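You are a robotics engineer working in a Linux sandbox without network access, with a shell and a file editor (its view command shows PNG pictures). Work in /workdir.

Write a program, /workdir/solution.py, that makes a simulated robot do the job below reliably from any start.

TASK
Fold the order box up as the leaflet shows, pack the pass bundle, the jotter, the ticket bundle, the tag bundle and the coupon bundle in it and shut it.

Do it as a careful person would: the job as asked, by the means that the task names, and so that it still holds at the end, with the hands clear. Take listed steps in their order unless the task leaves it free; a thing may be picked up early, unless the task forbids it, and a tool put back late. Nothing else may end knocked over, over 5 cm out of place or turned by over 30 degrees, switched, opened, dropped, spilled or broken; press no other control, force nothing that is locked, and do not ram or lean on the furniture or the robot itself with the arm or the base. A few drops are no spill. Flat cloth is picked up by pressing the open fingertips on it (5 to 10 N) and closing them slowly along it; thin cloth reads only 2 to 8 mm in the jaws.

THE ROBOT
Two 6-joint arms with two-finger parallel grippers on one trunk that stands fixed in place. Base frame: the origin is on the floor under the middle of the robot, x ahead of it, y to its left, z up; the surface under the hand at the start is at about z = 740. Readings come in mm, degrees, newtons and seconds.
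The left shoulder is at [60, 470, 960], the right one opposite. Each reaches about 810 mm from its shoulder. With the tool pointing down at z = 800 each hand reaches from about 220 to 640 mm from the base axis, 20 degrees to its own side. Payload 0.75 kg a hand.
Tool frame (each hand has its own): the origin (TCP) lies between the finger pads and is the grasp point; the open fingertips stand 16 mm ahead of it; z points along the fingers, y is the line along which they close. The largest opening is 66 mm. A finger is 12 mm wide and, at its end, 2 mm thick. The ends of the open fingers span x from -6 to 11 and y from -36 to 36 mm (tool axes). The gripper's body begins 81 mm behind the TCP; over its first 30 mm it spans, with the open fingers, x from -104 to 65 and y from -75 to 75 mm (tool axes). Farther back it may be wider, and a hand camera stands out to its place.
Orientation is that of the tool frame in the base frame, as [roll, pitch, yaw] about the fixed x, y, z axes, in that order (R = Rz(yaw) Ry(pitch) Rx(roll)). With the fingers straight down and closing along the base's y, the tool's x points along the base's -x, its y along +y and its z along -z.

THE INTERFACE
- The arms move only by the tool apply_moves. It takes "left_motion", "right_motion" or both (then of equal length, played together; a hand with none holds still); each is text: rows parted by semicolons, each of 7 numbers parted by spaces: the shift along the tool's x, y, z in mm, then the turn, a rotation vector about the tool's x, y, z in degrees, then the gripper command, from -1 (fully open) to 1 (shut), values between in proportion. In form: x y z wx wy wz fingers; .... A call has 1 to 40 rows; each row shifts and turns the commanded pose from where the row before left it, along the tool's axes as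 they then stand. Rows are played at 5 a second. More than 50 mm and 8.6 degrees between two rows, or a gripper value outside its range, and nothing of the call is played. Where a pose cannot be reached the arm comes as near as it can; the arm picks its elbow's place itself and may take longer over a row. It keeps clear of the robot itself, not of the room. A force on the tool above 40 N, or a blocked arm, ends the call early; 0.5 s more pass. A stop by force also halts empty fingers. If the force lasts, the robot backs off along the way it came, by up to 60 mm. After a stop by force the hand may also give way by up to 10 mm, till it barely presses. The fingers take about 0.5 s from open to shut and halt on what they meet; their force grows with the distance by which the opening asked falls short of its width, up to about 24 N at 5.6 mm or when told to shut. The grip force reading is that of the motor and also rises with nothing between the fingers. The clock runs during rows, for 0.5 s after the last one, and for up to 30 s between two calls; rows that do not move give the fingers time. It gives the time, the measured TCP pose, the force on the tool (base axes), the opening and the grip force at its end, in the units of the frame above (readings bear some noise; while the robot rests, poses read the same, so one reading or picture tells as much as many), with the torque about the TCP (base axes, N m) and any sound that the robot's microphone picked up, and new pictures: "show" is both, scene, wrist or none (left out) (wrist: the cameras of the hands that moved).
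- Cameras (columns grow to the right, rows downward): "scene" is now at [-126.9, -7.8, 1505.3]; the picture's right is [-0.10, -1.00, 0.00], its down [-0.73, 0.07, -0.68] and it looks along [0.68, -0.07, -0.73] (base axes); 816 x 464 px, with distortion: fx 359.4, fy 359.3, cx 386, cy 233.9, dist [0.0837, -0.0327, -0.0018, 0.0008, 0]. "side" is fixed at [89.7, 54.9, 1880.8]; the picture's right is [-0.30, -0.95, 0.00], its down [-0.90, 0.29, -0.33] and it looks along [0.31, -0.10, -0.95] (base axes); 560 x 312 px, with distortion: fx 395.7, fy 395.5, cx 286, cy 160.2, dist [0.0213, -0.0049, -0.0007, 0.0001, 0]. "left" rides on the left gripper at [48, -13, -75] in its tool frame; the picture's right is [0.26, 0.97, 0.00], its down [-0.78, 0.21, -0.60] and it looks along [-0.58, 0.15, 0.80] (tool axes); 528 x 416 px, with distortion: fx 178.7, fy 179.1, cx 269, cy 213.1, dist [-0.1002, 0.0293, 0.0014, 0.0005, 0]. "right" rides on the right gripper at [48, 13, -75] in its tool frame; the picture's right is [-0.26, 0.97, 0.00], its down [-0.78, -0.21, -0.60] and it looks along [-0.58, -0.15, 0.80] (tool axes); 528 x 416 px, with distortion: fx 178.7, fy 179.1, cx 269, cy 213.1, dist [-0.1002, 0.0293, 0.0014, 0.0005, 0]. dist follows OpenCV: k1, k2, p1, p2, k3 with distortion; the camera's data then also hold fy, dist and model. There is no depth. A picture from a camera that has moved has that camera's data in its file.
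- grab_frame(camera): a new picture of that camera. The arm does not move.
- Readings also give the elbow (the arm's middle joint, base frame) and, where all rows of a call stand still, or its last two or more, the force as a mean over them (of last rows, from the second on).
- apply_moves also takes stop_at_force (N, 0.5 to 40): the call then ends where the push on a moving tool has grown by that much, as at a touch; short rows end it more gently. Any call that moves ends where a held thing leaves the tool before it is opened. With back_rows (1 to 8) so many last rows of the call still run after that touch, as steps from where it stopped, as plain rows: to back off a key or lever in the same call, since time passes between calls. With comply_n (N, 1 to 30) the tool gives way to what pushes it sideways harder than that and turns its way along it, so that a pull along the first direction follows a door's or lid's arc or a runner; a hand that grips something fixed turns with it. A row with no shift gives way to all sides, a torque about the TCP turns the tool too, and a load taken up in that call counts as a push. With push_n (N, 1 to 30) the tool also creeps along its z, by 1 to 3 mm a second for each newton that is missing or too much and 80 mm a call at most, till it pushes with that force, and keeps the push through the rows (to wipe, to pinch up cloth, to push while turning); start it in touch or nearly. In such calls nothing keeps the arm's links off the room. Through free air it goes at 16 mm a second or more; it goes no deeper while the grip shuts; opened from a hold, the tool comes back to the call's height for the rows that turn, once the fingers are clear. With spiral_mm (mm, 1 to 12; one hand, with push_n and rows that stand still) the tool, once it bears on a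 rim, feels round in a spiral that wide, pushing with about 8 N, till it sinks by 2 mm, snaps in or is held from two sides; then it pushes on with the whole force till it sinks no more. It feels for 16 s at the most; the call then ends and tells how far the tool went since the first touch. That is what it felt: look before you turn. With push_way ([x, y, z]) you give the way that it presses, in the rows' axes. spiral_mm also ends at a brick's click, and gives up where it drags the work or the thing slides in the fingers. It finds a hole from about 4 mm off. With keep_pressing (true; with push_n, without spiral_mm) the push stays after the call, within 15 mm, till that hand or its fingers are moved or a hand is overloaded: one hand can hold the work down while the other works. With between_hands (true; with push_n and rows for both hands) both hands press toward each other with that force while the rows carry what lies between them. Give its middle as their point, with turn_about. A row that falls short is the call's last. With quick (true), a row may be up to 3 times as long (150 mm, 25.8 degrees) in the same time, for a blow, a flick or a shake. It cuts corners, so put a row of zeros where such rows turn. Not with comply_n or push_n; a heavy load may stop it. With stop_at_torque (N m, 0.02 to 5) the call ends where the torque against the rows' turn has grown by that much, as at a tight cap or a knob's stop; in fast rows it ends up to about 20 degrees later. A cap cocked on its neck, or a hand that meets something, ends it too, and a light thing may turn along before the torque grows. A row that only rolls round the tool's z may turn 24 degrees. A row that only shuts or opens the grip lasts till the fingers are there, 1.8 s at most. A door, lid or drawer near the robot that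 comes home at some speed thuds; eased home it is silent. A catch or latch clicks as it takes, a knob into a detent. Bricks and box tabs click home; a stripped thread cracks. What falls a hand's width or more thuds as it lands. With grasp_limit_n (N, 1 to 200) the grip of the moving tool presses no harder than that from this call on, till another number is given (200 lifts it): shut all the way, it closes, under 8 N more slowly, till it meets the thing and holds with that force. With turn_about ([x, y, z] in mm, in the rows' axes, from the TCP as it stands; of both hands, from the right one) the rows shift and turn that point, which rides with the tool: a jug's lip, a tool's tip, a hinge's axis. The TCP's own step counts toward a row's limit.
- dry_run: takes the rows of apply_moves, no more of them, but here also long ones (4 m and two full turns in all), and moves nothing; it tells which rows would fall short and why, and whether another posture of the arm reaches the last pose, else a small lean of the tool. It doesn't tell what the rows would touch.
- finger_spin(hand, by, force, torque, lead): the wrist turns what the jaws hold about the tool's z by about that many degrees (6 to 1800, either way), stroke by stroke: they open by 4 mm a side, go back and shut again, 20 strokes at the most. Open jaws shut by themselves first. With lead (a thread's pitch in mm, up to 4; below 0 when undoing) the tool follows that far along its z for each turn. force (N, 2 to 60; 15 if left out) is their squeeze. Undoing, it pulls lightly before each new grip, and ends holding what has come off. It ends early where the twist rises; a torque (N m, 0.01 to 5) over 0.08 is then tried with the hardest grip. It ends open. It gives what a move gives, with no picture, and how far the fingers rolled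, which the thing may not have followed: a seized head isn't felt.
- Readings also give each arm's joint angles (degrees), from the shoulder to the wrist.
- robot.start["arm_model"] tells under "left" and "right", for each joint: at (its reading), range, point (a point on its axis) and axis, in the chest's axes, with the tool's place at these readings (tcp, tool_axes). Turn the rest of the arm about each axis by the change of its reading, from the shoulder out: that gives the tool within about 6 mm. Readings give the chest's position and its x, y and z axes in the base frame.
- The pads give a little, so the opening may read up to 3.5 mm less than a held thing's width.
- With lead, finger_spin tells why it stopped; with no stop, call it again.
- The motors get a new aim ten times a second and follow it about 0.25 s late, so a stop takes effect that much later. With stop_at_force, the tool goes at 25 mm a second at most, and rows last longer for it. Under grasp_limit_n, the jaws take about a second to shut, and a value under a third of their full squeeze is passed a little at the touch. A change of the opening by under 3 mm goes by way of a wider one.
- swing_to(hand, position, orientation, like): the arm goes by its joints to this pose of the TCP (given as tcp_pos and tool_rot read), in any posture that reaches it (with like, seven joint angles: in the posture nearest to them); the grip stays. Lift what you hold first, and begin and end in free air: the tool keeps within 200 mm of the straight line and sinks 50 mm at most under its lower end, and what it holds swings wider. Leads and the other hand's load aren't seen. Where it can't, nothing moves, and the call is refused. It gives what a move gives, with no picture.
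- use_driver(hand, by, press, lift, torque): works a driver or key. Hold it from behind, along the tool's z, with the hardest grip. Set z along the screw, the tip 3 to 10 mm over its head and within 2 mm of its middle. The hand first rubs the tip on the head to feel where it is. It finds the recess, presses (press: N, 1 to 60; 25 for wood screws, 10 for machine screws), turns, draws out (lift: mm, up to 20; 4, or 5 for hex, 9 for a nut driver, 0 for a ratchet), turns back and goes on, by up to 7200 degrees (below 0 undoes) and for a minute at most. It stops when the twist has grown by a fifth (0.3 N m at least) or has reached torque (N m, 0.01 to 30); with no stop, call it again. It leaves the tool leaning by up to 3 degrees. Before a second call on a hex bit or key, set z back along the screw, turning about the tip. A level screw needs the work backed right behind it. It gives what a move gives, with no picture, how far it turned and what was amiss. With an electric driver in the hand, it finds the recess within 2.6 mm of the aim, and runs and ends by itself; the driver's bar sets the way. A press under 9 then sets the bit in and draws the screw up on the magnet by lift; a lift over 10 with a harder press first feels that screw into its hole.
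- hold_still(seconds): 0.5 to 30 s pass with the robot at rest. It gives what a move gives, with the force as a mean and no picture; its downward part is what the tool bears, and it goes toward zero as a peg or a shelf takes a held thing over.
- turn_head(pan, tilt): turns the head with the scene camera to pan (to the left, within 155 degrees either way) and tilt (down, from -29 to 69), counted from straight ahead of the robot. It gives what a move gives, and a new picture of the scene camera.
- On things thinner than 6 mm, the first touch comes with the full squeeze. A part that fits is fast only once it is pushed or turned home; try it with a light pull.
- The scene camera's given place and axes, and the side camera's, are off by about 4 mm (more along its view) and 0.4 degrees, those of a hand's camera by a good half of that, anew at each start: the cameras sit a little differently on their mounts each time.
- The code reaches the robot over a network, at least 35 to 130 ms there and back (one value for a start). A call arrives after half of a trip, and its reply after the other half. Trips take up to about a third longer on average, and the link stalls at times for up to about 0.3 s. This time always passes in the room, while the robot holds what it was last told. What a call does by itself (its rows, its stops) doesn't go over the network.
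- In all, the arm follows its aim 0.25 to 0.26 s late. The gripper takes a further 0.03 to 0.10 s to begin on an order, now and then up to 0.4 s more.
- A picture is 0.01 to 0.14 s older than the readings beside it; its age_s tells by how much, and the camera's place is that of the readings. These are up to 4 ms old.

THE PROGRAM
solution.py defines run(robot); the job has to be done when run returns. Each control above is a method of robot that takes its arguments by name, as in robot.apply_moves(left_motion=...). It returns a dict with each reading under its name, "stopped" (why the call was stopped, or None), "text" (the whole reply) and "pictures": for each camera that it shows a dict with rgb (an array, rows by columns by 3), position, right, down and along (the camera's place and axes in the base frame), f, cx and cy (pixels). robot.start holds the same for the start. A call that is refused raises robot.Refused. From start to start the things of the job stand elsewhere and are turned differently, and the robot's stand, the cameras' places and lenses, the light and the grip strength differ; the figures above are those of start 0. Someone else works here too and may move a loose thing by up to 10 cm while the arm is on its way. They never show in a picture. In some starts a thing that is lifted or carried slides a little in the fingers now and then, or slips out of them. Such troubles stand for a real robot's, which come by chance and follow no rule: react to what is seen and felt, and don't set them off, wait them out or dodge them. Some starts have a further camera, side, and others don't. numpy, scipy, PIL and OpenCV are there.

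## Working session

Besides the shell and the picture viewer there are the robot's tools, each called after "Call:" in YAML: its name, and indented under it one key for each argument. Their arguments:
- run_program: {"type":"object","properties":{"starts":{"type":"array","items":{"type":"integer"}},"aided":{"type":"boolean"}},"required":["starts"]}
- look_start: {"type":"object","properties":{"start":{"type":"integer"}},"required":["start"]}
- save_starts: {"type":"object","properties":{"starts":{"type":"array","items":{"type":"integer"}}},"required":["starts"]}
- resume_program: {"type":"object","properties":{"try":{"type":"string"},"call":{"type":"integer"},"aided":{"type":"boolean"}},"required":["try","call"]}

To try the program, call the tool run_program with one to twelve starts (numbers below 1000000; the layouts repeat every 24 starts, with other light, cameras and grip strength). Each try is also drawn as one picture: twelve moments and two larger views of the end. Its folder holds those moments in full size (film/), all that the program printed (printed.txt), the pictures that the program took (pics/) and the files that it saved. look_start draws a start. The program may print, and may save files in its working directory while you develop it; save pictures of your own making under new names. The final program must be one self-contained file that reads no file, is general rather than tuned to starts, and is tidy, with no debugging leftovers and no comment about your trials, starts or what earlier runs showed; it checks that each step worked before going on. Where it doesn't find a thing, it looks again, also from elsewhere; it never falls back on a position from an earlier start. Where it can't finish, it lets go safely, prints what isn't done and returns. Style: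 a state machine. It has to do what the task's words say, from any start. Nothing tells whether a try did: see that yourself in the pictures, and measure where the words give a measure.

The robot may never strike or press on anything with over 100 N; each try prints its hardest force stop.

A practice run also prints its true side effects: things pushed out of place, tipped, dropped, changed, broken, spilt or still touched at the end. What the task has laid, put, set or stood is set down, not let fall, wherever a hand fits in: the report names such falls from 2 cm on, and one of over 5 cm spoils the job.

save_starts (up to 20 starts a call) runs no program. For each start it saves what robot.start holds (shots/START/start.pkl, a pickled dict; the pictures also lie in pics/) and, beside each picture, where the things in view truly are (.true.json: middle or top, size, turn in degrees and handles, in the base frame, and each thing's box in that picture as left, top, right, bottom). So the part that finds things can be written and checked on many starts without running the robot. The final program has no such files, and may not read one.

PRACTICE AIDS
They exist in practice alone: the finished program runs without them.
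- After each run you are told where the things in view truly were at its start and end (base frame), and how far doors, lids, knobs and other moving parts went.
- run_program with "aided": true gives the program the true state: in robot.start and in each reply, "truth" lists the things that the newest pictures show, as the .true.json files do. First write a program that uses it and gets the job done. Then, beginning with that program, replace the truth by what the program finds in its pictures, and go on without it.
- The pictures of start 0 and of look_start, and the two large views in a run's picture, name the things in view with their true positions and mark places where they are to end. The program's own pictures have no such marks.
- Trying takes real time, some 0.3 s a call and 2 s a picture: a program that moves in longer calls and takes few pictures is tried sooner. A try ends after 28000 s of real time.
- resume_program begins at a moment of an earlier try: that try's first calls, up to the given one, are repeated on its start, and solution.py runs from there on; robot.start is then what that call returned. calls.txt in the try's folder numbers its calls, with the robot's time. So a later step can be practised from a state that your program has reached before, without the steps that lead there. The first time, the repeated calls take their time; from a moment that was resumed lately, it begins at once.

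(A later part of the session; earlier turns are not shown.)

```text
truly, at the start (base frame, mm): order box middle [332.0, -69.0, 741.0], turned -165.0 degrees; pass bundle middle [293.0, 215.0, 748.0], turned -59.0 degrees; order box inside top [333.0, -70.0, 743.0], turned -165.0 degrees; jotter middle [452.0, 295.0, 748.0], turned -46.0 degrees; ticket bundle middle [253.0, -507.0, 748.0], turned -122.0 degrees; tag bundle middle [392.0, -508.0, 748.0], turned 20.0 degrees; coupon bundle middle [636.0, -550.0, 748.0], turned -2.0 degrees; order box lid flap middle [421.0, -393.0, 741.0], turned to 0.0 degrees (shut 90.0, open 0.0); order box right lid wing middle [286.0, -322.0, 741.0], turned to 0.0 degrees (shut 90.0, open 0.0); order box lid middle [393.0, -290.0, 741.0], turned to 0.0 degrees (shut 90.0, open 0.0); order box left lid wing middle [502.0, -263.0, 741.0], turned to 0.0 degrees (shut 90.0, open 0.0); order box front wall middle [301.0, 45.0, 741.0], turned to -0.0 degrees (shut 90.0, open 0.0); order box wall top middle [294.0, 72.0, 741.0], turned to -0.0 degrees (shut 90.0, open 0.0); order box inner wall middle [286.0, 100.0, 741.0], turned to -0.0 degrees (shut 90.0, open 0.0); order box right front ear middle [184.0, 13.0, 741.0], turned to -0.0 degrees (shut 90.0, open 0.0); order box right side middle [214.0, -101.0, 741.0], turned to 0.0 degrees (shut 90.0, open 0.0)
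truly, at the end (base frame, mm): order box middle [414.0, 10.0, 741.0], turned -173.0 degrees; pass bundle middle [452.0, 33.0, 751.0], turned -84.0 degrees; order box inside top [414.0, 9.0, 743.0], turned -173.0 degrees; jotter middle [452.0, 33.0, 767.0], turned -86.0 degrees; ticket bundle middle [370.0, 24.0, 751.0], turned 96.0 degrees; tag bundle middle [369.0, 32.0, 767.0], turned -83.0 degrees; coupon bundle middle [418.0, -51.0, 751.0], turned 6.0 degrees; small scale tare button middle [364.0, 765.0, 889.0], slid to -0.0 (shut 0.0, open 2.0); order box wall top middle [403.0, 98.0, 792.0], turned to 94.3 degrees (shut 90.0, open 0.0); order box front wall middle [402.0, 101.0, 767.0], turned to 89.5 degrees (shut 90.0, open 0.0); order box right front ear middle [336.0, 90.0, 767.0], turned to 89.6 degrees (shut 90.0, open 0.0); order box inner wall middle [403.0, 94.0, 767.0], turned to 84.9 degrees (shut 90.0, open 0.0); order box right back ear middle [357.0, -86.0, 767.0], turned to 89.5 degrees (shut 90.0, open 0.0); order box lid flap middle [404.0, 90.0, 765.0], turned to 85.2 degrees (shut 90.0, open 0.0); order box left front ear middle [469.0, 106.0, 767.0], turned to 89.6 degrees (shut 90.0, open 0.0); small scale middle [450.0, 820.0, 879.0], turned -90.0 degrees
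truly, parts that move: order box lid flap turns from 90 (shut) to 0 (open) degrees: 0 at the start, -36.9 to 99.2 on the way, 85.2 at the end; order box right lid wing turns from 90 (shut) to 0 (open) degrees: 0 at the start, -0.1 to 150 on the way, 88 at the end; order box lid turns from 90 (shut) to 0 (open) degrees: 0 at the start, -0.2 to 94.5 on the way, 94.5 at the end; order box left lid wing turns from 90 (shut) to 0 (open) degrees: 0 at the start, 0 to 149.7 on the way, 88 at the end; order box front wall turns from 90 (shut) to 0 (open) degrees: -0 at the start, -0.2 to 90.6 on the way, 89.5 at the end; order box wall top turns from 90 (shut) to 0 (open) degrees: -0 at the start, -0 to 125.7 on the way, 94.3 at the end; order box inner wall turns from 90 (shut) to 0 (open) degrees: -0 at the start, -1.6 to 108.8 on the way, 84.9 at the end; order box right front ear turns from 90 (shut) to 0 (open) degrees: -0 at the start, -61.2 to 145.2 on the way, 89.6 at the end

start 92: the program ran to its end; ended at 1048 s after 508 calls; force stops 0; side effects: none; picture: runs/084_start92/film.png
truly, at the start (base frame, mm): order box middle [342.0, 149.0, 741.0], turned 158.0 degrees; pass bundle middle [288.0, 468.0, 748.0], turned 158.0 degrees; order box inside top [341.0, 148.0, 743.0], turned 158.0 degrees; jotter middle [584.0, 410.0, 748.0], turned -98.0 degrees; ticket bundle middle [308.0, -329.0, 748.0], turned 16.0 degrees; tag bundle middle [559.0, -83.0, 748.0], turned -5.0 degrees; coupon bundle middle [606.0, -295.0, 748.0], turned -148.0 degrees; order box left lid wing middle [357.0, -108.0, 741.0], turned to 0.0 degrees (shut 90.0, open 0.0); order box lid middle [255.0, -63.0, 741.0], turned to -0.0 degrees (shut 90.0, open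 0.0); order box left back ear middle [410.0, -5.0, 741.0], turned to 0.0 degrees (shut 90.0, open 0.0); order box back wall middle [297.0, 41.0, 741.0], turned to -0.0 degrees (shut 90.0, open 0.0); order box lid flap middle [214.0, -162.0, 741.0], turned to 0.0 degrees (shut 90.0, open 0.0); order box front wall middle [387.0, 258.0, 741.0], turned to -0.0 degrees (shut 90.0, open 0.0); order box wall top middle [398.0, 284.0, 741.0], turned to -0.0 degrees (shut 90.0, open 0.0); order box right front ear middle [274.0, 304.0, 741.0], turned to -0.0 degrees (shut 90.0, open 0.0); order box inner wall middle [408.0, 311.0, 741.0], turned to -0.0 degrees (shut 90.0, open 0.0)
truly, at the end (base frame, mm): order box middle [408.0, 2.0, 741.0], turned -174.0 degrees; pass bundle middle [445.0, 22.0, 751.0], turned 96.0 degrees; order box inside top [408.0, 0.0, 743.0], turned -174.0 degrees; jotter middle [446.0, 28.0, 767.0], turned 97.0 degrees; ticket bundle middle [362.0, 15.0, 751.0], turned -84.0 degrees; tag bundle middle [362.0, 25.0, 767.0], turned -83.0 degrees; coupon bundle middle [412.0, -59.0, 751.0], turned -174.0 degrees; order box wall top middle [399.0, 90.0, 793.0], turned to 82.3 degrees (shut 90.0, open 0.0); order box right back ear middle [349.0, -93.0, 767.0], turned to 89.7 degrees (shut 90.0, open 0.0); order box front wall middle [398.0, 93.0, 767.0], turned to 89.5 degrees (shut 90.0, open 0.0); order box right front ear middle [332.0, 83.0, 767.0], turned to 89.6 degrees (shut 90.0, open 0.0); order box inner wall middle [399.0, 86.0, 768.0], turned to 96.9 degrees (shut 90.0, open 0.0); order box back wall middle [417.0, -91.0, 767.0], turned to 87.7 degrees (shut 90.0, open 0.0); order box lid flap middle [400.0, 81.0, 765.0], turned to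 85.2 degrees (shut 90.0, open 0.0); order box left front ear middle [466.0, 96.0, 767.0], turned to 89.6 degrees (shut 90.0, open 0.0)
truly, parts that move: order box left lid wing turns from 90 (shut) to 0 (open) degrees: 0 at the start, -0.3 to 150.7 on the way, 88.6 at the end; order box lid turns from 90 (shut) to 0 (open) degrees: -0 at the start, -0.2 to 94.5 on the way, 94.5 at the end; order box left back ear turns from 90 (shut) to 0 (open) degrees: 0 at the start, -27.9 to 146.3 on the way, 85.2 at the end; order box back wall turns from 90 (shut) to 0 (open) degrees: -0 at the start, -0.6 to 90.5 on the way, 87.7 at the end; order box lid flap turns from 90 (shut) to 0 (open) degrees: 0 at the start, -35.1 to 97.1 on the way, 85.2 at the end; order box front wall turns from 90 (shut) to 0 (open) degrees: -0 at the start, -0.2 to 90.6 on the way, 89.5 at the end; order box wall top turns from 90 (shut) to 0 (open) degrees: -0 at the start, -0 to 89.4 on the way, 82.3 at the end; order box right front ear turns from 90 (shut) to 0 (open) degrees: -0 at the start, -62.7 to 144.8 on the way, 89.6 at the end

start 93: the program ran to its end; ended at 1041 s after 522 calls; force stops 1, the hardest at 40 N; side effects: none; picture: runs/084_start93/film.png
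truly, at the start (base frame, mm): order box middle [432.0, 58.0, 741.0], turned 152.0 degrees; pass bundle middle [314.0, 324.0, 748.0], turned 22.0 degrees; order box inside top [431.0, 56.0, 743.0], turned 152.0 degrees; jotter middle [450.0, 337.0, 748.0], turned -138.0 degrees; ticket bundle middle [358.0, -450.0, 748.0], turned 172.0 degrees; tag bundle middle [282.0, -345.0, 748.0], turned -140.0 degrees; coupon bundle middle [652.0, -446.0, 748.0], turned -26.0 degrees; order box right side middle [324.0, 116.0, 741.0], turned to 0.0 degrees (shut 90.0, open 0.0); order box lid middle [323.0, -144.0, 741.0], turned to 0.0 degrees (shut 90.0, open 0.0); order box right back ear middle [269.0, 13.0, 741.0], turned to 0.0 degrees (shut 90.0, open 0.0); order box lid flap middle [272.0, -239.0, 741.0], turned to 0.0 degrees (shut 90.0, open 0.0); order box left lid wing middle [420.0, -200.0, 741.0], turned to 0.0 degrees (shut 90.0, open 0.0); order box right lid wing middle [223.0, -94.0, 741.0], turned to 0.0 degrees (shut 90.0, open 0.0); order box right front ear middle [380.0, 219.0, 741.0], turned to -0.0 degrees (shut 90.0, open 0.0); order box back wall middle [376.0, -46.0, 741.0], turned to -0.0 degrees (shut 90.0, open 0.0); order box front wall middle [488.0, 161.0, 741.0], turned to -0.0 degrees (shut 90.0, open 0.0)
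truly, at the end (base frame, mm): order box middle [408.0, 12.0, 741.0], turned -174.0 degrees; pass bundle middle [446.0, 37.0, 751.0], turned -84.0 degrees; order box inside top [408.0, 11.0, 743.0], turned -174.0 degrees; jotter middle [445.0, 35.0, 767.0], turned 97.0 degrees; ticket bundle middle [364.0, 25.0, 751.0], turned 97.0 degrees; tag bundle middle [364.0, 27.0, 767.0], turned 95.0 degrees; coupon bundle middle [409.0, -48.0, 751.0], turned 6.0 degrees; order box wall top middle [399.0, 100.0, 792.0], turned to 94.8 degrees (shut 90.0, open 0.0); order box front wall middle [398.0, 104.0, 767.0], turned to 89.5 degrees (shut 90.0, open 0.0); order box right front ear middle [332.0, 93.0, 767.0], turned to 89.6 degrees (shut 90.0, open 0.0); order box inner wall middle [399.0, 97.0, 767.0], turned to 84.6 degrees (shut 90.0, open 0.0); order box lid flap middle [400.0, 92.0, 765.0], turned to 84.9 degrees (shut 90.0, open 0.0); order box right back ear middle [350.0, -83.0, 767.0], turned to 89.5 degrees (shut 90.0, open 0.0); order box left front ear middle [466.0, 108.0, 767.0], turned to 89.6 degrees (shut 90.0, open 0.0); order box back wall middle [418.0, -80.0, 767.0], turned to 87.7 degrees (shut 90.0, open 0.0)
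truly, parts that move: order box right side turns from 90 (shut) to 0 (open) degrees: 0 at the start, 0 to 150.6 on the way, 89.8 at the end; order box lid turns from 90 (shut) to 0 (open) degrees: 0 at the start, -0.2 to 94.5 on the way, 94.5 at the end; order box right back ear turns from 90 (shut) to 0 (open) degrees: 0 at the start, -38.3 to 138.2 on the way, 89.5 at the end; order box lid flap turns from 90 (shut) to 0 (open) degrees: 0 at the start, -34.9 to 100.6 on the way, 84.9 at the end; order box left lid wing turns from 90 (shut) to 0 (open) degrees: 0 at the start, 0 to 151.9 on the way, 89.3 at the end; order box right lid wing turns from 90 (shut) to 0 (open) degrees: 0 at the start, 0 to 152.9 on the way, 88.9 at the end; order box right front ear turns from 90 (shut) to 0 (open) degrees: -0 at the start, -37.9 to 145.6 on the way, 89.6 at the end; order box back wall turns from 90 (shut) to 0 (open) degrees: -0 at the start, -0.1 to 90.5 on the way, 87.7 at the end

start 94: the program ran to its end; ended at 1020 s after 500 calls; force stops 0; side effects: none; picture: runs/084_start94/film.png
truly, at the start (base frame, mm): order box middle [408.0, -107.0, 741.0], turned 170.0 degrees; pass bundle middle [343.0, 255.0, 748.0], turned -105.0 degrees; order box inside top [408.0, -109.0, 743.0], turned 170.0 degrees; jotter middle [501.0, 178.0, 748.0], turned 111.0 degrees; ticket bundle middle [614.0, -530.0, 748.0], turned 40.0 degrees; tag bundle middle [299.0, -540.0, 748.0], turned 2.0 degrees; coupon bundle middle [676.0, -382.0, 748.0], turned -51.0 degrees; order box right front ear middle [307.0, 29.0, 741.0], turned to -0.0 degrees (shut 90.0, open 0.0); order box right side middle [287.0, -86.0, 741.0], turned to 0.0 degrees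 (shut 90.0, open 0.0); order box front wall middle [428.0, 9.0, 741.0], turned to -0.0 degrees (shut 90.0, open 0.0); order box wall top middle [432.0, 37.0, 741.0], turned to -0.0 degrees (shut 90.0, open 0.0); order box inner wall middle [437.0, 65.0, 741.0], turned to -0.0 degrees (shut 90.0, open 0.0); order box right back ear middle [268.0, -201.0, 741.0], turned to 0.0 degrees (shut 90.0, open 0.0); order box back wall middle [388.0, -222.0, 741.0], turned to -0.0 degrees (shut 90.0, open 0.0); order box lid middle [369.0, -333.0, 741.0], turned to 0.0 degrees (shut 90.0, open 0.0); order box right lid wing middle [258.0, -317.0, 741.0], turned to 0.0 degrees (shut 90.0, open 0.0)
truly, at the end (base frame, mm): order box middle [414.0, 9.0, 741.0], turned -173.0 degrees; pass bundle middle [453.0, 31.0, 751.0], turned -84.0 degrees; order box inside top [414.0, 7.0, 743.0], turned -173.0 degrees; jotter middle [450.0, 32.0, 767.0], turned 98.0 degrees; ticket bundle middle [369.0, 20.0, 751.0], turned 97.0 degrees; tag bundle middle [367.0, 25.0, 767.0], turned -83.0 degrees; coupon bundle middle [420.0, -52.0, 751.0], turned 7.0 degrees; order box wall top middle [404.0, 97.0, 792.0], turned to 94.8 degrees (shut 90.0, open 0.0); order box right back ear middle [356.0, -87.0, 767.0], turned to 89.5 degrees (shut 90.0, open 0.0); order box front wall middle [403.0, 100.0, 767.0], turned to 89.5 degrees (shut 90.0, open 0.0); order box right front ear middle [337.0, 89.0, 767.0], turned to 89.6 degrees (shut 90.0, open 0.0); order box inner wall middle [404.0, 93.0, 767.0], turned to 84.3 degrees (shut 90.0, open 0.0); order box back wall middle [425.0, -83.0, 767.0], turned to 87.6 degrees (shut 90.0, open 0.0); order box lid flap middle [405.0, 89.0, 765.0],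 turned to 85.2 degrees (shut 90.0, open 0.0); order box left front ear middle [470.0, 105.0, 767.0], turned to 89.6 degrees (shut 90.0, open 0.0)
truly, parts that move: order box right front ear turns from 90 (shut) to 0 (open) degrees: -0 at the start, -58.6 to 143.4 on the way, 89.6 at the end; order box right side turns from 90 (shut) to 0 (open) degrees: 0 at the start, 0 to 154.9 on the way, 89.8 at the end; order box front wall turns from 90 (shut) to 0 (open) degrees: -0 at the start, -0.2 to 90.9 on the way, 89.5 at the end; order box wall top turns from 90 (shut) to 0 (open) degrees: -0 at the start, -0 to 123.5 on the way, 94.8 at the end; order box inner wall turns from 90 (shut) to 0 (open) degrees: -0 at the start, -0.7 to 109.2 on the way, 84.3 at the end; order box right back ear turns from 90 (shut) to 0 (open) degrees: 0 at the start, -58.6 to 141.3 on the way, 89.5 at the end; order box back wall turns from 90 (shut) to 0 (open) degrees: -0 at the start, -0.2 to 90.5 on the way, 87.6 at the end; order box lid turns from 90 (shut) to 0 (open) degrees: 0 at the start, -0.2 to 94.5 on the way, 94.5 at the end

start 95: the program ran to its end; ended at 1092 s after 548 calls; force stops 0; side effects: none; picture: runs/084_start95/film.png
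truly, at the start (base frame, mm): order box middle [365.0, 129.0, 741.0], turned -180.0 degrees; pass bundle middle [520.0, 348.0, 748.0], turned -137.0 degrees; order box inside top [365.0, 127.0, 743.0], turned -180.0 degrees; jotter middle [336.0, 457.0, 748.0], turned -167.0 degrees; ticket bundle middle [298.0, -346.0, 748.0], turned -32.0 degrees; tag bundle middle [451.0, -383.0, 748.0], turned -69.0 degrees; coupon bundle middle [568.0, -299.0, 748.0], turned -61.0 degrees; order box front wall middle [364.0, 246.0, 741.0], turned to -0.0 degrees (shut 90.0, open 0.0); order box wall top middle [364.0, 275.0, 741.0], turned to -0.0 degrees (shut 90.0, open 0.0); order box left side middle [487.0, 129.0, 741.0], turned to 0.0 degrees (shut 90.0, open 0.0); order box inner wall middle [364.0, 303.0, 741.0], turned to -0.0 degrees (shut 90.0, open 0.0); order box left front ear middle [486.0, 246.0, 741.0], turned to -0.0 degrees (shut 90.0, open 0.0); order box right side middle [242.0, 128.0, 741.0], turned to 0.0 degrees (shut 90.0, open 0.0); order box right front ear middle [242.0, 246.0, 741.0], turned to -0.0 degrees (shut 90.0, open 0.0); order box back wall middle [365.0, 11.0, 741.0], turned to -0.0 degrees (shut 90.0, open 0.0); order box lid middle [365.0, -101.0, 741.0], turned to 0.0 degrees (shut 90.0, open 0.0)
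truly, at the end (base frame, mm): order box middle [413.0, 8.0, 741.0], turned -175.0 degrees; pass bundle middle [456.0, 30.0, 751.0], turned 94.0 degrees; order box inside top [413.0, 7.0, 743.0], turned -175.0 degrees; jotter middle [452.0, 29.0, 767.0], turned 96.0 degrees; ticket bundle middle [367.0, 23.0, 751.0], turned -85.0 degrees; tag bundle middle [368.0, 27.0, 767.0], turned -85.0 degrees; coupon bundle middle [416.0, -51.0, 751.0], turned 5.0 degrees; order box wall top middle [406.0, 97.0, 792.0], turned to 94.8 degrees (shut 90.0, open 0.0); order box front wall middle [405.0, 100.0, 767.0], turned to 89.5 degrees (shut 90.0, open 0.0); order box right front ear middle [339.0, 91.0, 767.0], turned to 89.6 degrees (shut 90.0, open 0.0); order box inner wall middle [406.0, 93.0, 767.0], turned to 84.4 degrees (shut 90.0, open 0.0); order box lid flap middle [406.0, 88.0, 765.0], turned to 85.2 degrees (shut 90.0, open 0.0); order box right back ear middle [353.0, -85.0, 767.0], turned to 89.5 degrees (shut 90.0, open 0.0); order box left front ear middle [473.0, 102.0, 767.0], turned to 89.6 degrees (shut 90.0, open 0.0); order box back wall middle [421.0, -84.0, 767.0], turned to 87.7 degrees (shut 90.0, open 0.0)
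truly, parts that move: order box front wall turns from 90 (shut) to 0 (open) degrees: -0 at the start, -0.2 to 90.5 on the way, 89.5 at the end; order box wall top turns from 90 (shut) to 0 (open) degrees: -0 at the start, -0 to 123.5 on the way, 94.8 at the end; order box left side turns from 90 (shut) to 0 (open) degrees: 0 at the start, 0 to 147.6 on the way, 89.8 at the end; order box inner wall turns from 90 (shut) to 0 (open) degrees: -0 at the start, -2.7 to 109.1 on the way, 84.4 at the end; order box left front ear turns from 90 (shut) to 0 (open) degrees: -0 at the start, -31.3 to 144.2 on the way, 89.6 at the end; order box right side turns from 90 (shut) to 0 (open) degrees: 0 at the start, 0 to 155.6 on the way, 89.8 at the end; order box right front ear turns from 90 (shut) to 0 (open) degrees: -0 at the start, -54.7 to 146.4 on the way, 89.6 at the end; order box back wall turns from 90 (shut) to 0 (open) degrees: -0 at the start, -0.2 to 90.5 on the way, 87.7 at the end

start 96: the program ran to its end; ended at 1046 s after 507 calls; force stops 0; side effects: none; picture: runs/084_start96/film.png
truly, at the start (base frame, mm): order box middle [429.0, -9.0, 741.0], turned -164.0 degrees; pass bundle middle [344.0, 384.0, 748.0], turned 69.0 degrees; order box inside top [430.0, -11.0, 743.0], turned -164.0 degrees; jotter middle [547.0, 389.0, 748.0], turned 61.0 degrees; ticket bundle middle [256.0, -279.0, 748.0], turned 95.0 degrees; tag bundle middle [353.0, -396.0, 748.0], turned -115.0 degrees; coupon bundle middle [571.0, -435.0, 748.0], turned -55.0 degrees; order box wall top middle [389.0, 131.0, 741.0], turned to -0.0 degrees (shut 90.0, open 0.0); order box inner wall middle [381.0, 158.0, 741.0], turned to -0.0 degrees (shut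 90.0, open 0.0); order box front wall middle [397.0, 103.0, 741.0], turned to -0.0 degrees (shut 90.0, open 0.0); order box right front ear middle [279.0, 70.0, 741.0], turned to -0.0 degrees (shut 90.0, open 0.0); order box right back ear middle [344.0, -155.0, 741.0], turned to 0.0 degrees (shut 90.0, open 0.0); order box right lid wing middle [386.0, -264.0, 741.0], turned to 0.0 degrees (shut 90.0, open 0.0); order box right side middle [312.0, -43.0, 741.0], turned to 0.0 degrees (shut 90.0, open 0.0); order box left front ear middle [514.0, 137.0, 741.0], turned to -0.0 degrees (shut 90.0, open 0.0); order box back wall middle [462.0, -122.0, 741.0], turned to -0.0 degrees (shut 90.0, open 0.0)
truly, at the end (base frame, mm): order box middle [398.0, 9.0, 741.0], turned -174.0 degrees; pass bundle middle [435.0, 33.0, 751.0], turned -83.0 degrees; order box inside top [398.0, 8.0, 743.0], turned -174.0 degrees; jotter middle [435.0, 31.0, 767.0], turned -84.0 degrees; ticket bundle middle [352.0, 27.0, 751.0], turned -84.0 degrees; tag bundle middle [353.0, 24.0, 767.0], turned 96.0 degrees; coupon bundle middle [403.0, -52.0, 751.0], turned -173.0 degrees; order box wall top middle [388.0, 97.0, 792.0], turned to 94.9 degrees (shut 90.0, open 0.0); order box front wall middle [388.0, 101.0, 767.0], turned to 89.5 degrees (shut 90.0, open 0.0); order box right front ear middle [321.0, 90.0, 767.0], turned to 89.6 degrees (shut 90.0, open 0.0); order box inner wall middle [388.0, 94.0, 767.0], turned to 84.9 degrees (shut 90.0, open 0.0); order box lid flap middle [389.0, 89.0, 767.0], turned to 85.2 degrees (shut 90.0, open 0.0); order box left front ear middle [455.0, 105.0, 767.0], turned to 89.6 degrees (shut 90.0, open 0.0); order box right back ear middle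 [340.0, -86.0, 767.0], turned to 89.5 degrees (shut 90.0, open 0.0); order box back wall middle [408.0, -83.0, 767.0], turned to 87.6 degrees (shut 90.0, open 0.0)
truly, parts that move: order box wall top turns from 90 (shut) to 0 (open) degrees: -0 at the start, -0 to 123.4 on the way, 94.9 at the end; order box inner wall turns from 90 (shut) to 0 (open) degrees: -0 at the start, -0.4 to 108.9 on the way, 84.9 at the end; order box front wall turns from 90 (shut) to 0 (open) degrees: -0 at the start, -0.2 to 90.6 on the way, 89.5 at the end; order box right front ear turns from 90 (shut) to 0 (open) degrees: -0 at the start, -40.2 to 147.5 on the way, 89.6 at the end; order box right back ear turns from 90 (shut) to 0 (open) degrees: 0 at the start, -40.7 to 142.1 on the way, 89.5 at the end; order box right lid wing turns from 90 (shut) to 0 (open) degrees: 0 at the start, 0 to 149.4 on the way, 88 at the end; order box right side turns from 90 (shut) to 0 (open) degrees: 0 at the start, 0 to 151.3 on the way, 89.8 at the end; order box left front ear turns from 90 (shut) to 0 (open) degrees: -0 at the start, -71.8 to 143.6 on the way, 89.6 at the end

start 97: the program ran to its end; ended at 1014 s after 473 calls; force stops 0; side effects: none; picture: runs/084_start97/film.png
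truly, at the start (base frame, mm): order box middle [375.0, 85.0, 741.0], turned -171.0 degrees; pass bundle middle [401.0, 463.0, 748.0], turned 96.0 degrees; order box inside top [375.0, 83.0, 743.0], turned -171.0 degrees; jotter middle [558.0, 455.0, 748.0], turned -122.0 degrees; ticket bundle middle [535.0, -418.0, 748.0], turned 163.0 degrees; tag bundle middle [618.0, -243.0, 748.0], turned -178.0 degrees; coupon bundle middle [412.0, -341.0, 748.0], turned -166.0 degrees; order box left front ear middle [476.0, 220.0, 741.0], turned to -0.0 degrees (shut 90.0, open 0.0); order box front wall middle [356.0, 201.0, 741.0], turned to -0.0 degrees (shut 90.0, open 0.0); order box wall top middle [351.0, 229.0, 741.0], turned to -0.0 degrees (shut 90.0, open 0.0); order box inner wall middle [347.0, 257.0, 741.0], turned to -0.0 degrees (shut 90.0, open 0.0); order box left side middle [495.0, 104.0, 741.0], turned to 0.0 degrees (shut 90.0, open 0.0); order box right lid wing middle [301.0, -163.0, 741.0], turned to 0.0 degrees (shut 90.0, open 0.0); order box right back ear middle [273.0, -50.0, 741.0], turned to 0.0 degrees (shut 90.0, open 0.0); order box lid middle [411.0, -142.0, 741.0], turned to 0.0 degrees (shut 90.0, open 0.0); order box back wall middle [393.0, -31.0, 741.0], turned to -0.0 degrees (shut 90.0, open 0.0)
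truly, at the end (base frame, mm): order box middle [406.0, 8.0, 741.0], turned -174.0 degrees; pass bundle middle [442.0, 33.0, 751.0], turned -84.0 degrees; order box inside top [406.0, 6.0, 743.0], turned -174.0 degrees; jotter middle [443.0, 29.0, 767.0], turned 97.0 degrees; ticket bundle middle [360.0, 21.0, 751.0], turned 96.0 degrees; tag bundle middle [360.0, 23.0, 767.0], turned -85.0 degrees; coupon bundle middle [408.0, -53.0, 751.0], turned 6.0 degrees; order box wall top middle [396.0, 96.0, 793.0], turned to 85.3 degrees (shut 90.0, open 0.0); order box front wall middle [396.0, 99.0, 767.0], turned to 89.5 degrees (shut 90.0, open 0.0); order box right front ear middle [329.0, 89.0, 767.0], turned to 89.6 degrees (shut 90.0, open 0.0); order box inner wall middle [397.0, 92.0, 768.0], turned to 93.9 degrees (shut 90.0, open 0.0); order box lid flap middle [397.0, 88.0, 767.0], turned to 86.1 degrees (shut 90.0, open 0.0); order box right back ear middle [348.0, -87.0, 767.0], turned to 89.7 degrees (shut 90.0, open 0.0); order box left front ear middle [464.0, 103.0, 767.0], turned to 89.6 degrees (shut 90.0, open 0.0); order box back wall middle [416.0, -84.0, 767.0], turned to 87.6 degrees (shut 90.0, open 0.0)
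truly, parts that move: order box left front ear turns from 90 (shut) to 0 (open) degrees: -0 at the start, -23.9 to 143.7 on the way, 89.6 at the end; order box front wall turns from 90 (shut) to 0 (open) degrees: -0 at the start, -0.2 to 90.6 on the way, 89.5 at the end; order box wall top turns from 90 (shut) to 0 (open) degrees: -0 at the start, -0 to 89.3 on the way, 85.3 at the end; order box inner wall turns from 90 (shut) to 0 (open) degrees: -0 at the start, -0 to 124.3 on the way, 93.9 at the end; order box left side turns from 90 (shut) to 0 (open) degrees: 0 at the start, 0 to 144.9 on the way, 89.1 at the end; order box right lid wing turns from 90 (shut) to 0 (open) degrees: 0 at the start, -0.1 to 150.9 on the way, 88.5 at the end; order box right back ear turns from 90 (shut) to 0 (open) degrees: 0 at the start, -52.9 to 142.3 on the way, 89.7 at the end; order box lid turns from 90 (shut) to 0 (open) degrees: 0 at the start, -0.7 to 93.7 on the way, 93.7 at the end

start 98: the program ran to its end; ended at 934 s after 464 calls; force stops 1, the hardest at 40 N; side effects: none; picture: runs/084_start98/film.png
truly, at the start (base frame, mm): order box middle [410.0, 80.0, 741.0], turned -172.0 degrees; pass bundle middle [373.0, 376.0, 748.0], turned -28.0 degrees; order box inside top [411.0, 78.0, 743.0], turned -172.0 degrees; jotter middle [561.0, 384.0, 748.0], turned 42.0 degrees; ticket bundle middle [626.0, -300.0, 748.0], turned -62.0 degrees; tag bundle middle [333.0, -444.0, 748.0], turned 96.0 degrees; coupon bundle middle [509.0, -385.0, 748.0], turned -135.0 degrees; order box right side middle [289.0, 63.0, 741.0], turned to 0.0 degrees (shut 90.0, open 0.0); order box right front ear middle [273.0, 180.0, 741.0], turned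 to -0.0 degrees (shut 90.0, open 0.0); order box front wall middle [394.0, 196.0, 741.0], turned to -0.0 degrees (shut 90.0, open 0.0); order box wall top middle [390.0, 225.0, 741.0], turned to -0.0 degrees (shut 90.0, open 0.0); order box lid flap middle [457.0, -253.0, 741.0], turned to 0.0 degrees (shut 90.0, open 0.0); order box right back ear middle [306.0, -52.0, 741.0], turned to 0.0 degrees (shut 90.0, open 0.0); order box right lid wing middle [332.0, -166.0, 741.0], turned to 0.0 degrees (shut 90.0, open 0.0); order box back wall middle [427.0, -36.0, 741.0], turned to -0.0 degrees (shut 90.0, open 0.0); order box inner wall middle [386.0, 253.0, 741.0], turned to -0.0 degrees (shut 90.0, open 0.0)
truly, at the end (base frame, mm): order box middle [357.0, 3.0, 741.0], turned -95.0 degrees; pass bundle middle [343.0, 44.0, 751.0], turned -6.0 degrees; order box inside top [359.0, 3.0, 743.0], turned -95.0 degrees; jotter middle [344.0, 43.0, 767.0], turned -6.0 degrees; ticket bundle middle [692.0, -328.0, 748.0], turned -58.0 degrees; tag bundle middle [333.0, -444.0, 748.0], turned 96.0 degrees; coupon bundle middle [509.0, -385.0, 748.0], turned -135.0 degrees; order box right lid wing middle [537.0, -106.0, 845.0], turned to 87.8 degrees (shut 90.0, open 0.0); order box right side middle [349.0, -93.0, 767.0], turned to 89.8 degrees (shut 90.0, open 0.0); order box left side middle [366.0, 99.0, 767.0], turned to 89.8 degrees (shut 90.0, open 0.0); order box left front ear middle [275.0, 77.0, 767.0], turned to 89.6 degrees (shut 90.0, open 0.0); order box right back ear middle [442.0, -73.0, 767.0], turned to 85.3 degrees (shut 90.0, open 0.0)
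truly, parts that move: order box right side turns from 90 (shut) to 0 (open) degrees: 0 at the start, 0 to 150.7 on the way, 89.8 at the end; order box right front ear turns from 90 (shut) to 0 (open) degrees: -0 at the start, -37.8 to 143.6 on the way, 89.6 at the end; order box front wall turns from 90 (shut) to 0 (open) degrees: -0 at the start, -0.2 to 90.7 on the way, 89.5 at the end; order box wall top turns from 90 (shut) to 0 (open) degrees: -0 at the start, -0 to 122.4 on the way, 94.8 at the end; order box lid flap turns from 90 (shut) to 0 (open) degrees: 0 at the start, -37.1 to 97.4 on the way, 56 at the end; order box right back ear turns from 90 (shut) to 0 (open) degrees: 0 at the start, -38.3 to 138.5 on the way, 85.3 at the end; order box right lid wing turns from 90 (shut) to 0 (open) degrees: 0 at the start, 0 to 149.6 on the way, 87.8 at the end; order box back wall turns from 90 (shut) to 0 (open) degrees: -0 at the start, -0.2 to 90.5 on the way, 33.9 at the end
Not done: pack the ticket bundle; pack the tag bundle; pack the coupon bundle; shut the lid | last trouble: the right hand has no room

start 99: the program ran to its end; ended at 1074 s after 524 calls; force stops 0; side effects: none; picture: runs/084_start99/film.png
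truly, at the start (base frame, mm): order box middle [467.0, 58.0, 741.0], turned 172.0 degrees; pass bundle middle [310.0, 389.0, 748.0], turned 57.0 degrees; order box inside top [467.0, 56.0, 743.0], turned 172.0 degrees; jotter middle [520.0, 361.0, 748.0], turned 168.0 degrees; ticket bundle middle [379.0, -480.0, 748.0], turned -46.0 degrees; tag bundle middle [557.0, -350.0, 748.0], turned -171.0 degrees; coupon bundle middle [547.0, -469.0, 748.0], turned -33.0 degrees; order box lid flap middle [421.0, -276.0, 741.0], turned to 0.0 degrees (shut 90.0, open 0.0); order box right side middle [346.0, 74.0, 741.0], turned to 0.0 degrees (shut 90.0, open 0.0); order box lid middle [436.0, -169.0, 741.0], turned to 0.0 degrees (shut 90.0, open 0.0); order box left lid wing middle [546.0, -188.0, 741.0], turned to 0.0 degrees (shut 90.0, open 0.0); order box right front ear middle [362.0, 191.0, 741.0], turned to -0.0 degrees (shut 90.0, open 0.0); order box right back ear middle [330.0, -41.0, 741.0], turned to 0.0 degrees (shut 90.0, open 0.0); order box right lid wing middle [325.0, -157.0, 741.0], turned to 0.0 degrees (shut 90.0, open 0.0); order box front wall middle [483.0, 174.0, 741.0], turned to -0.0 degrees (shut 90.0, open 0.0); order box back wall middle [451.0, -58.0, 741.0], turned to -0.0 degrees (shut 90.0, open 0.0)
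truly, at the end (base frame, mm): order box middle [418.0, 7.0, 741.0], turned -174.0 degrees; pass bundle middle [454.0, 31.0, 751.0], turned -84.0 degrees; order box inside top [418.0, 5.0, 743.0], turned -174.0 degrees; jotter middle [456.0, 31.0, 767.0], turned 96.0 degrees; ticket bundle middle [373.0, 19.0, 751.0], turned -84.0 degrees; tag bundle middle [374.0, 22.0, 767.0], turned 96.0 degrees; coupon bundle middle [420.0, -52.0, 751.0], turned -174.0 degrees; order box wall top middle [409.0, 95.0, 792.0], turned to 94.8 degrees (shut 90.0, open 0.0); order box right back ear middle [359.0, -88.0, 767.0], turned to 89.5 degrees (shut 90.0, open 0.0); order box front wall middle [408.0, 98.0, 767.0], turned to 89.5 degrees (shut 90.0, open 0.0); order box inner wall middle [409.0, 91.0, 767.0], turned to 84.4 degrees (shut 90.0, open 0.0); order box lid flap middle [409.0, 87.0, 765.0], turned to 85.2 degrees (shut 90.0, open 0.0); order box back wall middle [428.0, -85.0, 767.0], turned to 87.6 degrees (shut 90.0, open 0.0); order box left front ear middle [475.0, 102.0, 767.0], turned to 89.6 degrees (shut 90.0, open 0.0)
truly, parts that move: order box lid flap turns from 90 (shut) to 0 (open) degrees: 0 at the start, -39.5 to 98.9 on the way, 85.2 at the end; order box right side turns from 90 (shut) to 0 (open) degrees: 0 at the start, 0 to 157.7 on the way, 89.8 at the end; order box lid turns from 90 (shut) to 0 (open) degrees: 0 at the start, -0.2 to 94.5 on the way, 94.5 at the end; order box left lid wing turns from 90 (shut) to 0 (open) degrees: 0 at the start, -0.2 to 148.9 on the way, 88 at the end; order box right front ear turns from 90 (shut) to 0 (open) degrees: -0 at the start, -67.1 to 146.8 on the way, 89.6 at the end; order box right back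 ear turns from 90 (shut) to 0 (open) degrees: 0 at the start, -67.1 to 139.1 on the way, 89.5 at the end; order box right lid wing turns from 90 (shut) to 0 (open) degrees: 0 at the start, 0 to 150.8 on the way, 88 at the end; order box front wall turns from 90 (shut) to 0 (open) degrees: -0 at the start, -0.2 to 90.5 on the way, 89.5 at the end
```

View /workdir/runs/084_start98/film.png

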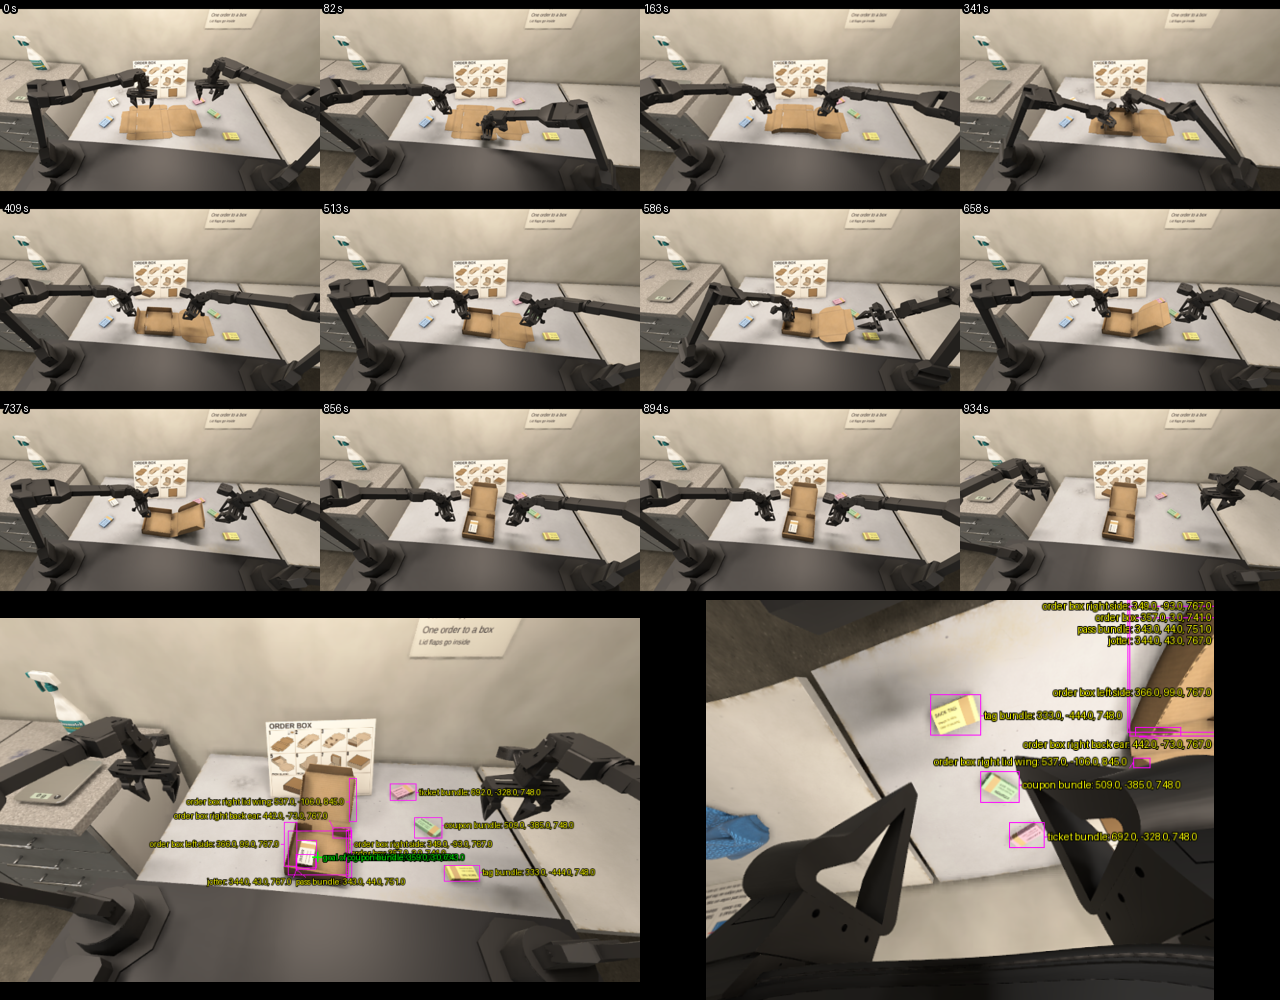

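```bash
cd /workdir && cp solution.py dev/final_084.py && rm -rf dev/src_084 && cp -r src dev/src_084; ls runs/084_start98 | head; for s in 91 93 98; do echo == $s; grep -n -i "force\|stopp" runs/084_start$s/calls.txt | grep -vi "grasp" | cut -c1-260 | head; done; tail -30 runs/084_start98/calls.txt | cut -c1-200
```

```text
calls.txt
film
film.png
pics
printed.txt
solution.py
== 91
== 93
== 98
435 894.0 s grab_frame
436 898.1 s apply_moves
437 899.3 s apply_moves
438 900.5 s apply_moves
439 901.7 s apply_moves
440 903.1 s apply_moves
441 903.2 s grab_frame
442 903.3 s grab_frame
443 903.4 s grab_frame
444 907.5 s apply_moves
445 908.8 s apply_moves
446 910.0 s apply_moves
447 911.1 s apply_moves
448 912.8 s apply_moves
449 912.9 s grab_frame
450 913.0 s grab_frame
451 913.1 s grab_frame
452 917.1 s apply_moves
453 918.4 s apply_moves
454 919.5 s apply_moves
455 920.8 s apply_moves
456 922.4 s apply_moves
457 922.5 s grab_frame
458 922.6 s grab_frame
459 922.7 s grab_frame
460 926.9 s apply_moves
461 928.2 s apply_moves
462 929.4 s apply_moves
463 930.6 s apply_moves
464 934.4 s apply_moves
```

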